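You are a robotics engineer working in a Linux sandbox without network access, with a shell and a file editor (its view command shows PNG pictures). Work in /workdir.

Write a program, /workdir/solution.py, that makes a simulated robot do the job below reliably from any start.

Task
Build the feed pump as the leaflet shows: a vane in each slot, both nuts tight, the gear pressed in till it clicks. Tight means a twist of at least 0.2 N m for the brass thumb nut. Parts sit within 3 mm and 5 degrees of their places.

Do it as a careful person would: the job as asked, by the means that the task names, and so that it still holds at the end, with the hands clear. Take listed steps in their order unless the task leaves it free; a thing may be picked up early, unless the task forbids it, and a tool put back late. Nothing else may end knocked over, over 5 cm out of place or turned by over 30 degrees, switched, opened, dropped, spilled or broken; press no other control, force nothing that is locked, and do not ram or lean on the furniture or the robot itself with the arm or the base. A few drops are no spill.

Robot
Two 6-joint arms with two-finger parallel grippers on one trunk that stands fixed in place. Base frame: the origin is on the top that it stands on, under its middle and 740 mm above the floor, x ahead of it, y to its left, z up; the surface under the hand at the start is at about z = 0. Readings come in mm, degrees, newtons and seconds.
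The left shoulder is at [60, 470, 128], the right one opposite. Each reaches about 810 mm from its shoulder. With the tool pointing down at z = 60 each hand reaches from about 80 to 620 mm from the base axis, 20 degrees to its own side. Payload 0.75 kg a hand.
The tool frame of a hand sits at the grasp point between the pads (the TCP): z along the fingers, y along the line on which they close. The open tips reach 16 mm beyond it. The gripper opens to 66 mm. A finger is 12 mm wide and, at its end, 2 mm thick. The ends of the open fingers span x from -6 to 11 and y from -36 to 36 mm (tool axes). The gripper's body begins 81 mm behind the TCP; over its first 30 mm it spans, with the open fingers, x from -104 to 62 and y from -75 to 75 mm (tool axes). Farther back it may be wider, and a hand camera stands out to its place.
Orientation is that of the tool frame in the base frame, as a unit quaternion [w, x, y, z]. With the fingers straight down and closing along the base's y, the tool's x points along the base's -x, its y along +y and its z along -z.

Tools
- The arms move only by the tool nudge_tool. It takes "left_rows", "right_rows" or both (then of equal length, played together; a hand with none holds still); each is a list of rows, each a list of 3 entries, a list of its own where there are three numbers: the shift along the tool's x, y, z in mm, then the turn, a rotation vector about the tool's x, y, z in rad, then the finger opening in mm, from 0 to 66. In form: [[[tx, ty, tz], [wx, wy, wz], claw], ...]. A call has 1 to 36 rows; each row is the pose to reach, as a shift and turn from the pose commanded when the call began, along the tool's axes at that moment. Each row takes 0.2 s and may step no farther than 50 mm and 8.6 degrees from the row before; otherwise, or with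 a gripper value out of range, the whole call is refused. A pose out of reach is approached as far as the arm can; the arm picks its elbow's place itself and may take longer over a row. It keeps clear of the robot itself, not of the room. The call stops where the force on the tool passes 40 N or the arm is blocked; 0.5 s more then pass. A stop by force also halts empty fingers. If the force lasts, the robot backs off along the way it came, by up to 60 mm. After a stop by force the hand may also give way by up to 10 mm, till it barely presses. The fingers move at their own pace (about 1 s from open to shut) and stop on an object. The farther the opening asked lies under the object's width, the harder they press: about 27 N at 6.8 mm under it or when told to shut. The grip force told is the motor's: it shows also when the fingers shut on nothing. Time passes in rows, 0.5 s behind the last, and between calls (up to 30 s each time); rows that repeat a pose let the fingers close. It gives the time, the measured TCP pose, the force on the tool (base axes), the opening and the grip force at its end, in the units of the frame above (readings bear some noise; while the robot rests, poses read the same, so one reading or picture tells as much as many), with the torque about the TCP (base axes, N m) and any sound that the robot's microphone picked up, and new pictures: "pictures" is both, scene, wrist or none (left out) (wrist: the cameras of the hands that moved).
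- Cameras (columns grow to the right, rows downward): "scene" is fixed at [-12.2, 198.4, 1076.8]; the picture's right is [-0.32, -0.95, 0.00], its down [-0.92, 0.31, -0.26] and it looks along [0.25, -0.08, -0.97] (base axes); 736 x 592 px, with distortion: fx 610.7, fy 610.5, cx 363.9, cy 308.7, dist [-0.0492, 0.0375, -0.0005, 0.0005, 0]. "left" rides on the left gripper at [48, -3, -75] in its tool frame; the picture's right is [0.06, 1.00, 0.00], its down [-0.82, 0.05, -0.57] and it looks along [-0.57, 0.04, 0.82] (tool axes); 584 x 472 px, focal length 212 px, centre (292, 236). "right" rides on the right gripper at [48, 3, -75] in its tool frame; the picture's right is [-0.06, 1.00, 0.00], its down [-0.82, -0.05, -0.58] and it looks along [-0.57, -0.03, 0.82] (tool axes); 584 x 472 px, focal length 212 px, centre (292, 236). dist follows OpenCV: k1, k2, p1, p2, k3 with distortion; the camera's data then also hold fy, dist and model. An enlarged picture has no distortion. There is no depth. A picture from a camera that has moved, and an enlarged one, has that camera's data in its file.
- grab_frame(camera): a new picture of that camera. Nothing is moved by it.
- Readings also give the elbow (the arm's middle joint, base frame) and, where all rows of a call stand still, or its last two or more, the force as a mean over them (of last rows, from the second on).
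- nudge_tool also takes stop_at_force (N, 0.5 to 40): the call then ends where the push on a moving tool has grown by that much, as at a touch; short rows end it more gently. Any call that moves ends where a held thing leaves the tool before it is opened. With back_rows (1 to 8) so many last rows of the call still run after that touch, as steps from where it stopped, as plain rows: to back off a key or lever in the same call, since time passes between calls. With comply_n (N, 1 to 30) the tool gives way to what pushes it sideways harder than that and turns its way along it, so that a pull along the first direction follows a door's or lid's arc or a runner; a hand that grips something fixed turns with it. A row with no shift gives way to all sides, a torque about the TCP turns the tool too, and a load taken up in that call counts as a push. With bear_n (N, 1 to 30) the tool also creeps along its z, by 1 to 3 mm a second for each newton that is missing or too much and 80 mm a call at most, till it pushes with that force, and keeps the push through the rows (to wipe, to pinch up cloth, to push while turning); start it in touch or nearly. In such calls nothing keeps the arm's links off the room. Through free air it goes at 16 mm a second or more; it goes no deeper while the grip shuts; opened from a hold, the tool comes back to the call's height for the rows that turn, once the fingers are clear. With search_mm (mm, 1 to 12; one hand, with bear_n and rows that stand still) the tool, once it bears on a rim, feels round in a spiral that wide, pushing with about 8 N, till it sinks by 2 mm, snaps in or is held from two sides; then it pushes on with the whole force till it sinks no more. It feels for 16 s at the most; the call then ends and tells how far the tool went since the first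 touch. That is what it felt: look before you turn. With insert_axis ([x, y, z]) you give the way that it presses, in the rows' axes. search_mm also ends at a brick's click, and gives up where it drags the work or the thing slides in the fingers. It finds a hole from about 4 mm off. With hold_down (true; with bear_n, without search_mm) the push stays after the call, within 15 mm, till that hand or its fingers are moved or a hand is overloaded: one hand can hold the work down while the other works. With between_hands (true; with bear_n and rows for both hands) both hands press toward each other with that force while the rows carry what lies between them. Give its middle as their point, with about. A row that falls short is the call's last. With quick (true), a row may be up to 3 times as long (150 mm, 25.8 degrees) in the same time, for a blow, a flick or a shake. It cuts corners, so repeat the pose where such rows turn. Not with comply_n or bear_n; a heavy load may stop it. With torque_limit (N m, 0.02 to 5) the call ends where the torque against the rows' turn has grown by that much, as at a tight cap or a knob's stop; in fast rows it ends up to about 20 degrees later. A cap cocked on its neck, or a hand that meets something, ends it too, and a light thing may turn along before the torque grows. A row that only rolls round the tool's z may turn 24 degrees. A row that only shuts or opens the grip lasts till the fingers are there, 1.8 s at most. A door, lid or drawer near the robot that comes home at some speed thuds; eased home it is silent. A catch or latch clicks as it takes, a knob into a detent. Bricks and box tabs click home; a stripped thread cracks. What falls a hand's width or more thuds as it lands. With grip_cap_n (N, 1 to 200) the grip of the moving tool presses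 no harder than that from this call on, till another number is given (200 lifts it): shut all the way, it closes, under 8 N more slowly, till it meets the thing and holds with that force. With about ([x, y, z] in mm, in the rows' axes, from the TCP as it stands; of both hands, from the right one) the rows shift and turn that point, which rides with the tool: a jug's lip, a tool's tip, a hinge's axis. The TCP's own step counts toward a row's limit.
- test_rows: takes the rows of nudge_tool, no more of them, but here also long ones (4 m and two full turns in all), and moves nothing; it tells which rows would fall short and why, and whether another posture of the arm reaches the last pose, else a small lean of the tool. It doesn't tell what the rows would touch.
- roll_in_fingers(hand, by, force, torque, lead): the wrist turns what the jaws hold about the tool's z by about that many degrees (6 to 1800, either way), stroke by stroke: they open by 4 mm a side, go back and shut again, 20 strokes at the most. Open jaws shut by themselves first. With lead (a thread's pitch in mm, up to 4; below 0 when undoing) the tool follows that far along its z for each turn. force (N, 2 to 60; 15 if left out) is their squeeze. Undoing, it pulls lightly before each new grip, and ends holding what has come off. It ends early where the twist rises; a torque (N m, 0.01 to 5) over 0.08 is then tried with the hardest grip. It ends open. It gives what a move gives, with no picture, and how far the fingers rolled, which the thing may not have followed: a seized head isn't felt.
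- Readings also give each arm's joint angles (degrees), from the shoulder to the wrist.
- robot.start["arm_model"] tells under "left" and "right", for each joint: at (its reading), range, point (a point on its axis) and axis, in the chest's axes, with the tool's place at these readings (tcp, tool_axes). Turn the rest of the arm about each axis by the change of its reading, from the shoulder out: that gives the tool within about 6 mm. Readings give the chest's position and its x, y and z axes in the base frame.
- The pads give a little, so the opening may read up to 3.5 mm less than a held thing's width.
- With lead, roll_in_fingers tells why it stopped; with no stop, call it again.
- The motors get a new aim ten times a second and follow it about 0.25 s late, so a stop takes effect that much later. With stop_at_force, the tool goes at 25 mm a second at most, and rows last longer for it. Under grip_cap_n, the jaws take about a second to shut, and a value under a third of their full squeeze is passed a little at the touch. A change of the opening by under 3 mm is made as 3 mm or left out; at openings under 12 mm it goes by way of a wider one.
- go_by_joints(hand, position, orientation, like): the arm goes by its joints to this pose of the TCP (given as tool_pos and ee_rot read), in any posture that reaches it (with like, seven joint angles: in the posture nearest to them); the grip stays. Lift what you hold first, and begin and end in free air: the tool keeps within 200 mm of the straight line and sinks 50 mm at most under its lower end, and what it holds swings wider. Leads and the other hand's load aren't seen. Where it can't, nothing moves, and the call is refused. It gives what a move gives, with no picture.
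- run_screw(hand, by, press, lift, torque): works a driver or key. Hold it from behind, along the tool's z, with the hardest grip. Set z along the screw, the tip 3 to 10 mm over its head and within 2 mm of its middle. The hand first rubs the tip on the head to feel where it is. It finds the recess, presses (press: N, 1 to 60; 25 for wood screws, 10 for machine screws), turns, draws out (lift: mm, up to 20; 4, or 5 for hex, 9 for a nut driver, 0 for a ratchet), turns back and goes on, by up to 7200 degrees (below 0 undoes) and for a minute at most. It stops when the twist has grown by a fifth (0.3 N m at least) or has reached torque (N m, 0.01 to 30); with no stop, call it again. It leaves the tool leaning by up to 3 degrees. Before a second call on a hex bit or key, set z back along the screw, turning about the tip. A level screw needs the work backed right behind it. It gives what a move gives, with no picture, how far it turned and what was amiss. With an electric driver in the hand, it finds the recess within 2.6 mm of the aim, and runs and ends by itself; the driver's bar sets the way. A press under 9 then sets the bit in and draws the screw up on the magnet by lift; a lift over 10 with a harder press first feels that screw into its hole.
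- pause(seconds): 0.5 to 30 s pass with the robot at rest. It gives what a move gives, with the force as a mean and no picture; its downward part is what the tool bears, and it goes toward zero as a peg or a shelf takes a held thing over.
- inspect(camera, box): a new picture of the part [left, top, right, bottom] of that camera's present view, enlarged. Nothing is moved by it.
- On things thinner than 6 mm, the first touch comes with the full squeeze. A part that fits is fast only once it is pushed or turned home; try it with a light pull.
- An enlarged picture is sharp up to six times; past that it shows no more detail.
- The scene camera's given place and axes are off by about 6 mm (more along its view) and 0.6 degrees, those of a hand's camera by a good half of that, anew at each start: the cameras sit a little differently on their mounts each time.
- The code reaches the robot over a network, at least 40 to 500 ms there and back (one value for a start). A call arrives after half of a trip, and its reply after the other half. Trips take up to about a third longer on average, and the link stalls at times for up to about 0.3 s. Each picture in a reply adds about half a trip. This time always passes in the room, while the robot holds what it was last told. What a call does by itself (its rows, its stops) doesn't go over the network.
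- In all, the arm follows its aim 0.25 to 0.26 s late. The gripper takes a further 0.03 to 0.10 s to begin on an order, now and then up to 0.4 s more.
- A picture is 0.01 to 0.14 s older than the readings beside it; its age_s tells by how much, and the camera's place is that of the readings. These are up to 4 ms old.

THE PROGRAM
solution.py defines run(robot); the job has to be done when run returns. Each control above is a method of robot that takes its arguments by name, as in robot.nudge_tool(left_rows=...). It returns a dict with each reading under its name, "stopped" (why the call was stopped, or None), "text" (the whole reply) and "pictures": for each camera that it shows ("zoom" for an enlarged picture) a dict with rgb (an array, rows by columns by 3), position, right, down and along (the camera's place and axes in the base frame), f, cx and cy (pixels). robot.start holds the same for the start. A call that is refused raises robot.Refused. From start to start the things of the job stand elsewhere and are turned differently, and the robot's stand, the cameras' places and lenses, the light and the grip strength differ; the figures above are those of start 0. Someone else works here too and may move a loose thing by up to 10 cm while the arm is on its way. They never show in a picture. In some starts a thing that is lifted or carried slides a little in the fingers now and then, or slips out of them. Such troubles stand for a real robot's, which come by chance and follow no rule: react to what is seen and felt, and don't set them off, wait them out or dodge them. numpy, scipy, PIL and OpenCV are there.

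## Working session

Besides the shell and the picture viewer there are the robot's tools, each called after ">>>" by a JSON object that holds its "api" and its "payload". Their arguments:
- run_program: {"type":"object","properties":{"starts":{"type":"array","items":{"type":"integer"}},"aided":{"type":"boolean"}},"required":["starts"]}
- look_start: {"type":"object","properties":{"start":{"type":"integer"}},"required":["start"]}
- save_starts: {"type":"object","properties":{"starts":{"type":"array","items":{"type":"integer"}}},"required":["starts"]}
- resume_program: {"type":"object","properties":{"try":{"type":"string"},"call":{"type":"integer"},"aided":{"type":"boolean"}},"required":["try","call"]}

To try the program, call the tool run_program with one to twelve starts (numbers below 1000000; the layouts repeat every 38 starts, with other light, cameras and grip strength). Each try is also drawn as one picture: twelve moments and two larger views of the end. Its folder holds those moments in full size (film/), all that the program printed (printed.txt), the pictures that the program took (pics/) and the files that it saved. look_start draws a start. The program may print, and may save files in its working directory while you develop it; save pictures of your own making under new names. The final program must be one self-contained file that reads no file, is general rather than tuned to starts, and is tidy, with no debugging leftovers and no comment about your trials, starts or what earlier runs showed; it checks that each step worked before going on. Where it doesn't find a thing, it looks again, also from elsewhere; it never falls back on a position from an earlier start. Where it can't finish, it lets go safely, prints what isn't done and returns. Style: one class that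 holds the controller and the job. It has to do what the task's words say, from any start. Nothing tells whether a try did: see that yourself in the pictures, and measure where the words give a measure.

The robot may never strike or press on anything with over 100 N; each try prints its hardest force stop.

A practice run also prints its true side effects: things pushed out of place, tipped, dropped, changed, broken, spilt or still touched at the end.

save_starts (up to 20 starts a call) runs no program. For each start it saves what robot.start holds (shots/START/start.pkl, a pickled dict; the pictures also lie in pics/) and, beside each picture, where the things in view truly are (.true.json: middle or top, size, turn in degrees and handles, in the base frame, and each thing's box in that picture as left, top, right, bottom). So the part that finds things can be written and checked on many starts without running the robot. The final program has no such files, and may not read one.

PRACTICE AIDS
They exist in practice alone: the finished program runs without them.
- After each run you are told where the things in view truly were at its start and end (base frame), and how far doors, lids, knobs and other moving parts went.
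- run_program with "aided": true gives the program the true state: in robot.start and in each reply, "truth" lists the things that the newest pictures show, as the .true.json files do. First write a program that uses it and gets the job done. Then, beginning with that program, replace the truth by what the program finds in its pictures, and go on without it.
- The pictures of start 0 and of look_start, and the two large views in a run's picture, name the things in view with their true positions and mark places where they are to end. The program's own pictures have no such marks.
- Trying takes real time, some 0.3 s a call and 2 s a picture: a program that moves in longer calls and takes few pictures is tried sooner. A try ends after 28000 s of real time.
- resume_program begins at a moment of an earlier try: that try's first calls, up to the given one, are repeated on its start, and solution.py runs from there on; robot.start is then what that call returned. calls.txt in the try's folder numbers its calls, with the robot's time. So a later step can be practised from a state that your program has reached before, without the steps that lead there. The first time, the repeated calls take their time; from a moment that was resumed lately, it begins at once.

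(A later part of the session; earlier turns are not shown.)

```bash
cd /workdir; ls; ls dev src; wc -l src/* dev/*.py; cat dev/build.sh; cat src/a_geometry.py
```

```text
__pycache__
dev
mos.py
pics
pump.py
runs
shots
show_layouts.py
solution.py
src
start0
dev:
__pycache__
arm0.py
build.sh
bundle.py
calfit.py
dbg.py
drv.py
edit.py
exp_stack.py
exp_survey.py
fit0.py
kin.py
mock.py
mod0.py
plot.py
replay.py
res.py
shapes.py
sv.py
t_det.py
t_mask.py
util.py

src:
a_geometry.py
b_vision.py
c_arm.py
d_survey.py
  250 src/a_geometry.py
  269 src/b_vision.py
  403 src/c_arm.py
   78 src/d_survey.py
   29 dev/arm0.py
   42 dev/bundle.py
   37 dev/calfit.py
   78 dev/dbg.py
   13 dev/drv.py
    8 dev/edit.py
   49 dev/exp_stack.py
   12 dev/exp_survey.py
  100 dev/fit0.py
   25 dev/kin.py
   26 dev/mock.py
   21 dev/mod0.py
   18 dev/plot.py
   16 dev/replay.py
    8 dev/res.py
   27 dev/shapes.py
    8 dev/sv.py
   27 dev/t_det.py
    9 dev/t_mask.py
   25 dev/util.py
 1578 total
#!/bin/bash
cd /workdir; cat src/[a-z]_*.py > pump.py
"""Builds the feed pump. Lengths are in mm, angles in rad, poses are 4 x 4 matrices."""
from itertools import combinations
from types import SimpleNamespace as Record

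import cv2
import numpy as np

DEG = np.pi / 180
HANDS = ('left', 'right')
JOINTS = [0, 1, 3, 4, 5, 6]


# ---------------------------------------------------------------- poses

def rotation(vector):
    return cv2.Rodrigues(np.asarray(vector, float))[0]


def rotation_vector(R):
    return cv2.Rodrigues(np.ascontiguousarray(R))[0].ravel()


def pose(position=(0, 0, 0), R=np.eye(3)):
    T = np.eye(4)
    T[:3, :3], T[:3, 3] = R, position
    return T


def upright(x=0, y=0, z=0, yaw=0):
    return pose((x, y, z), rotation((0, 0, yaw)))


def inverse(T):
    return pose(-T[:3, :3].T @ T[:3, 3], T[:3, :3].T)


def carry(T, points):
    return np.asarray(points, float) @ T[:3, :3].T + T[:3, 3]


def difference(A, B):
    """The shift and the turn, in base axes, that lead from pose A to pose B."""
    return np.r_[B[:3, 3] - A[:3, 3], rotation_vector(B[:3, :3] @ A[:3, :3].T)]


def displaced(T, step):
    return pose(T[:3, 3] + step[:3], rotation(step[3:]) @ T[:3, :3])


def raised(T, height):
    return upright(z=height) @ T


def heading(T):
    return np.arctan2(T[1, 0], T[0, 0])


def wrapped(angle, period=2 * np.pi):
    return (angle + period / 2) % period - period / 2


def lever(arm):
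    """Maps a shift and turn of one point to those of a point that lies `arm` further on."""
    L = np.eye(6)
    L[:3, 3:] = np.cross(np.eye(3), arm).T
    return L


def from_quaternion(quaternion):
    w, v = quaternion[0], np.array(quaternion[1:], float)
    size = np.linalg.norm(v)
    return rotation(v / max(size, 1e-9) * 2 * np.arctan2(size, w))


def to_quaternion(R):
    v = rotation_vector(R)
    angle = np.linalg.norm(v)
    return [float(c) for c in np.r_[np.cos(angle / 2), v / max(angle, 1e-9) * np.sin(angle / 2)]]


def tool_down(position, yaw, lean=0):
    """Fingers down and the camera's side toward `yaw`; a positive lean lowers that side."""
    return pose(position, rotation((0, 0, yaw)) @ rotation((0, lean, 0)) @ np.diag([1., -1, -1]))


# ---------------------------------------------------------------- shapes of the parts

def line(a, b, step=1.5):
    """Edge samples as rows of point and direction."""
    a, b = np.array(a, float), np.array(b, float)
    length = np.linalg.norm(b - a)
    along = np.linspace(.6, length - .6, max(2, int(length / step)))[:, None]
    return np.c_[a + along * (b - a) / length, np.tile((b - a) / length, (len(along), 1))]


def ring(x, y, z, radius, step=1.):
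    a = np.linspace(0, 2 * np.pi, max(12, int(2 * np.pi * radius / step)), endpoint=False)
    return np.c_[x + radius * np.cos(a), y + radius * np.sin(a), 0 * a + z, -np.sin(a), np.cos(a), 0 * a]


def loop(corners, z, step=1.5):
    return np.vstack([line([*a, z], [*b, z], step) for a, b in zip(corners, np.roll(corners, -1, 0))])


def oblong(a, b, chamfer=0):
    quarter = [(a, b - chamfer), (a - chamfer, b)] if chamfer else [(a, b)]
    half = quarter + [(-x, y) for x, y in quarter[::-1]]
    return np.array(half + [(-x, -y) for x, y in half], float)


def disc(x, y, radius):
    return ring(x, y, 0, radius, radius / 3.2)[:, :2]


def prism(corners, low, high):
    """A convex solid: its corners, and its faces as rows of outward normal and offset."""
    side = np.roll(corners, -1, 0) - corners
    n = np.c_[side[:, 1], -side[:, 0]] / np.linalg.norm(side, axis=1)[:, None]
    faces = np.vstack([np.c_[n, 0 * n[:, 0], (n * corners).sum(1)], [0, 0, 1, high], [0, 0, -1, -low]])
    return Record(faces=faces, corners=np.array([(*c, z) for c in corners for z in (low, high)]))


def shape(top, edges, solids, rods=(), holes=(), period=2 * np.pi):
    """`rods` are upright cylinders (x, y, radius, low, high), `holes` run right through at (x, radius)."""
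    edges = np.vstack(edges)
    corners = np.vstack([s.corners for s in solids] or [edges[:, :3]])
    return Record(top=top, edges=edges, solids=[s.faces for s in solids], corners=corners, rods=rods, holes=holes,
                  period=period, size=np.linalg.norm(edges[:, :2], axis=1).max(), rest=np.eye(4))


def bore(x, top, radius, chamfer=.8, step=1.):
    return np.vstack([ring(x, 0, top, radius + chamfer, step), ring(x, 0, top - chamfer, radius, step)])


def plate_shape(top, centre_hole, marks=(), period=2 * np.pi):
    outline, holes = oblong(48, 28, 9), [(-STUD_X, 4.45), (STUD_X, 4.45), centre_hole]
    edges = [loop(outline, top), loop(outline, 0), *marks] + [bore(x, top, r, step=.8 + r / 20) for x, r in holes]
    return shape(top, edges, [prism(outline, 0, top - .8)], holes=holes, period=period)


def block_shape():
    outline, studs = oblong(62, 36, 7), [(x, 0, 4, 63, 80) for x in (-STUD_X, STUD_X)]
    edges = [loop(outline, 31, 2), loop(outline, 0, 2), ring(BORE_X, 0, 31, 7.5)]
    edges += [ring(x, 0, z, radius, .6) for x in (-STUD_X, STUD_X) for z, radius in ((STUD_TOP, 2.8), (80.8, 4))]
    solids = [prism(outline, 0, 31)] + [prism(disc(x, 0, 4), 31, 80.8) for x in (-STUD_X, STUD_X)]
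    return shape(31, edges, solids + [prism(oblong(82, 8), 7, 23)], studs)


def rotor_shape():
    rim = ring(0, 0, 39, 20.7)
    edges = [bore(0, 39, 5.3, .9), rim[np.abs(rim[:, :2]).min(1) > 4]]
    slot = [(20.5, 3.27, 39), (8.05, 3.27, 39), (8.05, -3.27, 39), (20.5, -3.27, 39)]
    for quarter in range(4):
        corners = carry(upright(yaw=quarter * np.pi / 2), slot)
        edges += [line(a, b, 1) for a, b in zip(corners, corners[1:])]
    solids = [prism(disc(0, 0, 21), 20, 38), prism(disc(0, 0, 7), 0, 20)]
    return shape(39, edges, solids, [(0, 0, 21, 21, 38), (0, 0, 7, 1, 19)], period=np.pi / 2)


def box_shape(a, b, top, step=1.5):
    outline = oblong(a, b)
    edges = [loop(outline, top, step), loop(outline, 0, step)] + [line([*c, 0], [*c, top], step) for c in outline]
    return shape(top, edges, [prism(outline, 0, top)], period=np.pi)


def turned_shape(steps, rings):
    """A round part seen from any side: `steps` are (radius, low, high), `rings` are (height, radius)."""
    rings = rings + [(z, radius - .2) for radius, *ends in steps for z in ends]
    solids = [prism(disc(0, 0, radius - .3), low, high) for radius, low, high in steps]
    return shape(steps[-1][2], [ring(0, 0, *r) for r in rings], solids, [(0, 0, *step) for step in steps])


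def fallen(form, tilt, roll=0, period=2 * np.pi):
    """The shape as it rests when it is rolled about its own axis and tipped over."""
    turn = pose(R=rotation((0, tilt * DEG, 0)) @ rotation((0, 0, roll * DEG)))
    points = carry(turn, form.edges[:, :3])
    low, high = points.min(0), points.max(0)
    rest = pose(np.r_[-(low + high)[:2] / 2, -low[2]]) @ turn
    points = carry(rest, form.edges[:, :3])
    return Record(**dict(vars(form), rest=rest, period=period, top=np.percentile(points[:, 2], 60) if period else
                         points[np.hypot(*points[:, :2].T) > form.size - 1, 2].max(),
                         size=np.linalg.norm(points[:, :2], axis=1).max()))


STUD_X, STUD_TOP, BORE_X, REST_TOP = 37, 82, -3, 12
SHAPES = {
    'block': block_shape(),
    'plate': plate_shape(5, (BORE_X, 7.4), [ring(BORE_X, y, 5, 1.8) for y in (-17, 17)]),
    'liner': plate_shape(20, (0, 24.8), period=np.pi),
    'cover': plate_shape(10, (BORE_X, 5.6)),
    'rotor': rotor_shape(),
    'vane': box_shape(5.85, 2.35, 18.9, .7),
    'nut': shape(15, [ring(0, 0, 15, 12.1), bore(0, 15, 3.95, 1, .7)],
                 [prism(disc(0, 0, 13), 5, 14), prism(disc(0, 0, 8), 0, 5)], period=0),
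    'gear': shape(41, [ring(0, 0, 41, 16.9), ring(0, 0, 41, 11.8)],
                  [prism(disc(0, 0, 17.5), 30, 41), prism(disc(0, 0, 4.8), 0, 30)], period=0),
}
ROUND = {
    'rotor': (turned_shape([(7, 0, 20), (21, 20, 39)], [(39, 5.8)]), 55),
    'gear': (turned_shape([(4.8, 0, 30), (17.2, 30, 41)], [(41, 11.8)]), 67.4),
    'nut': (turned_shape([(8, 0, 5), (12.7, 5, 15)], [(0, 4.4), (15, 4.4)]), 46),
}
FALLEN = {kind: [fallen(form, slant), fallen(form, 90), fallen(form, 180, period=0)]
          for kind, (form, slant) in ROUND.items()}
FALLEN['vane'] = [fallen(SHAPES['vane'], 90, roll, np.pi) for roll in (0, 90)]
STANDING = [(kind, form, REST_TOP * (kind == 'plate')) for kind, form in SHAPES.items()]
STANDING += [('vane', form, 0) for form in FALLEN['vane']]
FALLEN['liner'] = [fallen(SHAPES['liner'], 90, roll, np.pi) for roll in (0, 90)]


def flanks(rods, eye):
    """The outlines of upright cylinders as seen from `eye`."""
    edges = []
    for x, y, radius, low, high in rods:
        away = eye[:2] - (x, y)
        distance = np.linalg.norm(away)
        for side in (-1, 1) if distance > 1.5 * radius else ():
            a = np.arctan2(away[1], away[0]) + side * np.arccos(radius / distance)
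            foot = (x + radius * np.cos(a), y + radius * np.sin(a))
            edges.append(line([*foot, low], [*foot, high]))
    return edges


def concealed(points, eye, form, margin=0.):
    """Which points the shape, widened by `margin`, hides from `eye`; all in the shape's frame."""
    behind, rays = np.zeros(len(points), bool), eye - points
    for faces in form.solids:
        room = faces[:, 3] + margin * (faces[:, 2] == 0) - .02 - points @ faces[:, :3].T
        rate = rays @ faces[:, :3].T
        hit = room / np.where(np.abs(rate) < 1e-9, 1e-9, rate)
        behind |= np.where(rate < 0, hit, 0).max(1) < np.where(rate >= 0, hit, 1).min(1)
    for x, radius in form.holes:
        mouths = [points + rays * np.maximum((z - points[:, 2:]) / (rays[:, 2:] + 1e-9), 0) for z in (0, form.top - .8)]
        behind &= np.max([np.hypot(m[:, 0] - x, m[:, 1]) for m in mouths], axis=0) > radius - .1 - margin / 2
    return behind


def visible_edges(form, T, eye):
    """The edge samples, in the shape's frame, that face `eye` when the shape has pose T."""
    eye = carry(inverse(T), eye)
    edges = np.vstack([form.edges] + flanks(form.rods, eye))
    return edges[~concealed(edges[:, :3], eye, form)]


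def finger_corners(opening, side):
    """One finger's outline for its camera: outer edge, tip, inner edge (tool frame)."""
    corners = np.array([(12.5, 10.9, -4.6), (8.4, 1.8, 15.9), (8.4, 0, 15.9), (-1.5, 0, 16), (-16.3, 4.1, -24.6)])
    return (corners + (0, opening / 2, 0)) * (1, side, 1)
```

```bash
cd /workdir; cat src/b_vision.py
```

```text
# ---------------------------------------------------------------- pictures

def make_view(picture, camera):
    """A picture with the camera's pose and the masks that the fits need."""
    rgb = np.asarray(picture['rgb'])
    tone = cv2.GaussianBlur(np.sqrt(rgb.astype(np.float32) + 8), (0, 0), .9)
    tone = 1.5 * tone - .75 * tone.mean(2, keepdims=True)
    return Record(rgb=rgb, tone=tone, camera=camera, f=picture['f'], free=np.ones(rgb.shape[:2], np.uint8),
                  centre=np.array([picture['cx'], picture['cy']]) - .5, occluders=[])


def project(view, points):
    """Pixels and depths of points given in the base frame."""
    local = carry(inverse(view.camera), points)
    depth = np.maximum(local[..., 2], 1)
    return view.f * local[..., :2] / depth[..., None] + view.centre, depth


def sample(image, pixels):
    pixels = np.asarray(pixels, np.float32)
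    return cv2.remap(image, pixels[..., 0], pixels[..., 1], cv2.INTER_LINEAR)


def in_sight(view, points):
    pixels, depth = project(view, points)
    inside = ((pixels > 5) & (pixels < np.array(view.free.shape[::-1]) - 6)).all(1) & (depth > 10)
    inside &= view.free[tuple(np.where(inside, np.rint(pixels).T, 0).astype(int)[::-1])] > 0
    for T, form in view.occluders:
        back = inverse(T)
        inside &= ~concealed(carry(back, points), carry(back, view.camera[:3, 3]), form, .8)
    return inside


def edge_peaks(view, pixels, normals, reach):
    """Offsets and strengths of the edges that cross each sample's normal."""
    steps = np.arange(-int(reach) - 2, int(reach) + 3.)
    tangents = normals[:, ::-1] * (-1, 1)
    across = pixels[:, None] + steps[:, None] * normals[:, None]
    profile = sum(sample(view.tone, across + shift * tangents[:, None]) for shift in (-3, -1.5, 0, 1.5, 3)) / 5
    slope = np.linalg.norm(profile[:, 2:] - profile[:, :-2], axis=2) / 2
    before, here, after = slope[:, :-2], slope[:, 1:-1], slope[:, 2:]
    peak = (here > before) & (here >= after) & (here > np.clip(2.5 * np.median(slope), .03, .12))
    offsets = steps[2:-2] + np.where(peak, .5 * (before - after) / np.minimum(before - 2 * here + after, -1e-9), 0)
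    return offsets, np.where(peak, np.sqrt(np.minimum(here, .3)), 0)


def fit_shape(view, form, start, spread, reaches, nudge=np.zeros(6)):
    """Pulls a shape's edges onto those of the picture, searching `reaches` mm to each side.

    `spread` is the covariance of the start pose. The score is the share of edges that were found.
    """
    T, prior = displaced(start, nudge), np.linalg.inv(spread)
    for reach in reaches:
        edges = visible_edges(form, T, view.camera[:3, 3])
        wanted = len(edges)
        edges = edges[in_sight(view, carry(T, edges[:, :3]))]
        if len(edges) < 12:
            return Record(pose=start, spread=spread, score=0, seen=0)
        points = edges[:, :3]
        pixels, depth = project(view, carry(T, points))
        tangents = project(view, carry(T, points + .1 * edges[:, 3:]))[0] - pixels
        normals = tangents[:, ::-1] * (-1, 1) / (np.linalg.norm(tangents, axis=1)[:, None] + 1e-9)
        scale = view.f / np.median(depth)
        reach = max(3, reach * scale)
        offsets, strengths = edge_peaks(view, pixels, normals, reach)
        for turn in range(8):
            placed = carry(T, points)
            now, depth = project(view, placed)
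            gaps = offsets - ((now - pixels) * normals).sum(1)[:, None]
            width = max(.8, .15 * scale, .6 * reach * .75 ** turn)
            votes = strengths * np.exp(-.5 * (gaps / width) ** 2)
            gap, vote = gaps[np.arange(len(gaps)), votes.argmax(1)], votes.max(1)
            pull = np.c_[view.f * normals, -((now - view.centre) * normals).sum(1)] / depth[:, None]
            pull = pull @ view.camera[:3, :3].T
            slopes = np.c_[pull, np.cross(placed - T[:3, 3], pull)]
            weighted = slopes.T * vote / (vote + .1) / (2 * width) ** 2
            information = weighted @ slopes + prior
            T = displaced(T, np.linalg.solve(information, weighted @ gap + prior @ difference(T, start)))
    found = np.exp(-.5 * (gap / width) ** 2) * vote / (vote + .03)
    return Record(pose=T, spread=np.linalg.inv(information), score=found.mean(), seen=len(points) / wanted,
                  pixels=now, found=found)


def best_fit(view, form, starts, spread, reaches):
    """The best of several fits: from each start, then from poses scattered round the leader."""
    def merit(fit):
        return fit.score * fit.seen ** .5
    best = max((fit_shape(view, form, start, spread, reaches) for start in starts), key=merit)
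    if best.score > .3:
        for step in np.random.default_rng(0).multivariate_normal(np.zeros(6), 25 * best.spread, 4):
            best = max(best, fit_shape(view, form, best.pose, spread, (1, .6), step), key=merit)
    return best


def level_grid(centre, half, z, cell):
    """Points of a level plane; rows run along y, columns along x."""
    xs, ys = (centre[i] + np.arange(-half[i], half[i] + cell / 2, cell) for i in (0, 1))
    return np.dstack(np.meshgrid(xs, ys) + (np.full((len(ys), len(xs)), float(z)),))


def lay_flat(view, image, grid):
    """An image of this view at the points of a grid."""
    pixels, depth = project(view, grid)
    pixels[depth <= 1] = -9
    return sample(image, pixels)


def cast(view, pixels, z):
    """Where the rays through these pixels meet the level plane at height z."""
    rays = np.c_[(np.reshape(pixels, (-1, 2)) - view.centre) / view.f, np.ones(np.size(pixels) // 2)]
    rays = rays @ view.camera[:3, :3].T
    return view.camera[:3, 3] + rays * (z - view.camera[2, 3]) / np.minimum(rays[:, 2:], -.2)


def edge_maps(view, grid, cell, directions=12):
    """For each direction of an edge's normal, how clearly such an edge lies at each cell of a level grid."""
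    valid = lay_flat(view, view.free, grid) > 0
    if view.occluders:
        valid[valid] = in_sight(view, grid[valid])
    shrink = cell * view.f / np.median(project(view, grid[valid])[1]) if valid.any() else 1
    tone = lay_flat(view, cv2.GaussianBlur(view.tone, (0, 0), .35 * shrink) if shrink > 2.5 else view.tone, grid)
    valid = cv2.erode(valid.astype(np.uint8), np.ones((5, 5), np.uint8)) > 0
    gx, gy = (cv2.Sobel(tone, cv2.CV_32F, *order, scale=1 / 8) for order in ((1, 0), (0, 1)))
    xx, xy, yy = (gx * gx).sum(2), (gx * gy).sum(2), (gy * gy).sum(2)
    slopes = [np.sqrt(np.abs(xx * np.cos(a) ** 2 + xy * np.sin(2 * a) + yy * np.sin(a) ** 2)).astype(np.float32)
              for a in np.arange(directions) * np.pi / directions]
    maps = []
    for k, slope in enumerate(slopes):
        clear = np.maximum(slope - 1.5 * slopes[k - directions // 2], 0) / (slope + .25) * valid
        maps.append(cv2.GaussianBlur(cv2.dilate(clear, np.ones((2, 2), np.uint8), anchor=(0, 0)), (0, 0), .7))
    return maps


def match_shape(view, form, centre, half, yaws, cell, count, allowed=None):
    """The likeliest poses, with their scores, of a shape that rests within `half` of `centre`.

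    Edges far from the height of its top shift by perspective, so a wide search leaves them out.
    """
    eye, level = view.camera[:3, 3], centre[2] + form.top
    rim = int(1.5 * form.size / cell) + 6
    grid = level_grid(centre, np.add(half, rim * cell), level, cell)
    maps, grid = edge_maps(view, grid, cell), grid[rim:-rim, rim:-rim]
    rows, columns = grid.shape[:2]
    best, best_yaw = np.zeros((2, rows, columns), np.float32)
    for yaw in yaws:
        T = upright(*centre, yaw) @ form.rest
        edges = visible_edges(form, T, eye)
        edges = edges[np.abs(carry(T, edges[:, :3])[:, 2] - level) < .8 + .7 * cell * (eye[2] - level) / max(half)]
        edges = edges[::1 + len(edges) // 100]
        here, ahead = (cast(view, project(view, carry(T, edges[:, :3] + step * edges[:, 3:]))[0], level)[:, :2]
                       for step in (0, .1))
        cells = np.clip(np.floor((here - centre[:2]) / cell).astype(int) + rim, 0, 2 * rim)
        normals = np.arctan2(*(ahead - here).T[::-1]) + np.pi / 2
        total = np.zeros_like(best)
        for (u, v), k in zip(cells, np.rint(normals / np.pi * len(maps)).astype(int) % len(maps)):
            total += maps[k][v:v + rows, u:u + columns]
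        total /= max(len(edges), 12)
        best_yaw[total > best] = yaw
        best = np.maximum(best, total)
    if allowed is not None:
        best *= lay_flat(view, allowed, grid) > 0
    matches = []
    for _ in range(count):
        v, u = np.unravel_index(best.argmax(), best.shape)
        matches.append((best[v, u], upright(*grid[v, u, :2], centre[2], best_yaw[v, u]) @ form.rest))
        cv2.circle(best, (int(u), int(v)), max(2, int(form.size / cell / 2)), 0, -1)
    return matches


def all_yaws(form, cell):
    return np.linspace(0, form.period, 1 + int(form.period * form.size / cell / 2.5), endpoint=False)


def silhouette(view, form, T, margin=0.):
    pixels, depth = project(view, carry(T, form.corners))
    mask, hull = np.zeros_like(view.free), cv2.convexHull(np.rint(np.clip(pixels, -9999, 9999)).astype(np.int32))
    cv2.fillPoly(mask, [hull], 1)
    cv2.polylines(mask, [hull], True, 1, int(np.clip(2 * margin * view.f / depth.mean(), 1, 200)))
    return mask > 0


def tint_at(view, points):
    """The median tint at those of the points that are in sight."""
    points = points[in_sight(view, points)]
    return np.median(sample(view.tint, project(view, points[None])[0])[0], axis=0) if len(points) else np.zeros(3)


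def colours(view):
    """Brightness, red over green and green over blue, all as logarithms."""
    red, green, blue = cv2.split(np.log(cv2.GaussianBlur(view.rgb.astype(np.float32), (0, 0), 1.1) + 6))
    return np.dstack([green, red - green, green - blue])


def read_table(view):
    """Marks where the view shows bare table and gives each pixel's tint against the table's."""
    colour = colours(view)
    gx, gy = (cv2.Sobel(colour, cv2.CV_32F, *order, scale=1 / 8) * (1, 2, 1) for order in ((1, 0), (0, 1)))
    slope = np.sqrt((gx ** 2 + gy ** 2).sum(2))
    smooth = (slope < .016 + 2.2 * np.median(slope)) & (view.free > 0)
    smooth = cv2.morphologyEx(smooth.astype(np.uint8), cv2.MORPH_OPEN, np.ones((4, 4), np.uint8))
    count, labels, sizes, _ = cv2.connectedComponentsWithStats(smooth, connectivity=4)
    patches = [(k, np.median(colour[labels == k], axis=0)) for k in 1 + np.argsort(-sizes[1:, 4]) if sizes[k, 4] > 150]
    brown = [(k, c) for k, c in patches if .03 < c[1] < .5 and -.05 < c[2] < .15 + 1.5 * c[1] and c[0] > 3.8]
    view.bare, view.tint = np.zeros(smooth.shape, bool), np.zeros_like(colour)
    if not brown:
        return
    seed = (labels == brown[0][0]).astype(np.float32)
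    small = cv2.resize(np.dstack([colour * seed[..., None], seed]), None, fx=1 / 8, fy=1 / 8,
                       interpolation=cv2.INTER_AREA)
    small = cv2.GaussianBlur(small, (0, 0), 3) + .02 * cv2.GaussianBlur(small, (0, 0), 12)
    small = small + 1e-4 * np.r_[brown[0][1], 1].astype(np.float32)
    view.tint = colour - cv2.resize(small[..., :3] / small[..., 3:], smooth.shape[::-1])
    like_table = (np.abs(view.tint[..., 1:]).max(2) < .13) & (np.abs(view.tint[..., 0] + .15) < .5)
    chosen = [k for k, _ in brown if like_table[labels == k].mean() > .7]
    view.bare = np.isin(labels, chosen) & like_table


def blobs(mask, smallest):
    """The pixels of each patch of a mask, as rows of column and row."""
    count, labels, sizes, _ = cv2.connectedComponentsWithStats(mask.astype(np.uint8))
    return [np.argwhere(labels == k)[:, ::-1] for k in range(1, count) if sizes[k, 4] >= smallest]


def proposals(view, kind, form, z, clutter):
    """Likely poses of a shape in the clutter of a view."""
    height = view.camera[2, 3]
    if kind == 'vane':
        red = clutter & (view.tint[..., 1] > .17) & (view.tint[..., 2] > -.15)
        spots = [cast(view, blob, z + form.top / 2) for blob in blobs(red, 25)]
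        windows = [(spot.mean(0), (5, 5), height / 700, 1) for spot in spots if np.ptp(spot, axis=0).max() < 40]
    elif form is SHAPES[kind]:
        spot = cast(view, np.argwhere(clutter[::4, ::4])[:, ::-1] * 4, z + form.top)
        windows = [((spot.min(0) + spot.max(0)) / 2, np.ptp(spot, axis=0)[:2] / 2 + 5, .7 + form.size / 40, 4)]
    else:
        depth = cv2.distanceTransform((~view.bare).astype(np.uint8), cv2.DIST_L2, 3) * height / view.f
        spot = cast(view, np.argwhere((clutter & (depth > 4) & (depth < 30))[::3, ::3])[:, ::-1] * 3, z + form.top)
        windows = []
        while len(spot):
            near = np.abs(spot - spot[np.abs(spot - spot[0]).max(1) < 40].mean(0)).max(1) < 40
            windows.append((spot[near].mean(0), np.ptp(spot[near], axis=0)[:2] / 2 + 6, .4 + form.size / 30, 1))
            spot = spot[~near]
    matches = [match for centre, half, cell, count in windows for match in
               match_shape(view, form, np.r_[centre[:2], z], half, all_yaws(form, cell), cell, count)]
    return [T for score, T in sorted(matches, key=lambda match: -match[0])[:6] if score > .13]


def turned_round(T):
    return T @ upright(yaw=np.pi)


def recognise(view, kind, form, start, spread):
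    """A fit of a shape near a proposal, if its edges, colour and surroundings bear it out."""
    if (view.bare | (view.free == 0))[silhouette(view, form, start, 10) & ~silhouette(view, form, start, 6)].mean() < .3:
        return None
    reaches = (2, 1) if kind == 'vane' else (5, 2.5, 1.2)
    if kind == 'block':
        fitting = np.array([(x, 0, 22) for x in range(72, 82)])
        if tint_at(view, carry(start, np.c_[oblong(52, 32, 12), np.full(8, 31)]))[1] > -.3:
            return None
        if tint_at(view, carry(start, fitting))[1] < tint_at(view, carry(turned_round(start), fitting))[1]:
            start = turned_round(start)
    starts = [start, turned_round(start)] if kind in ('plate', 'cover') else [start]
    fit = best_fit(view, form, starts, spread, reaches)
    if fit.score < .45 or fit.seen < .6:
        return None
    fit.kind, fit.form = kind, form
    return fit
```

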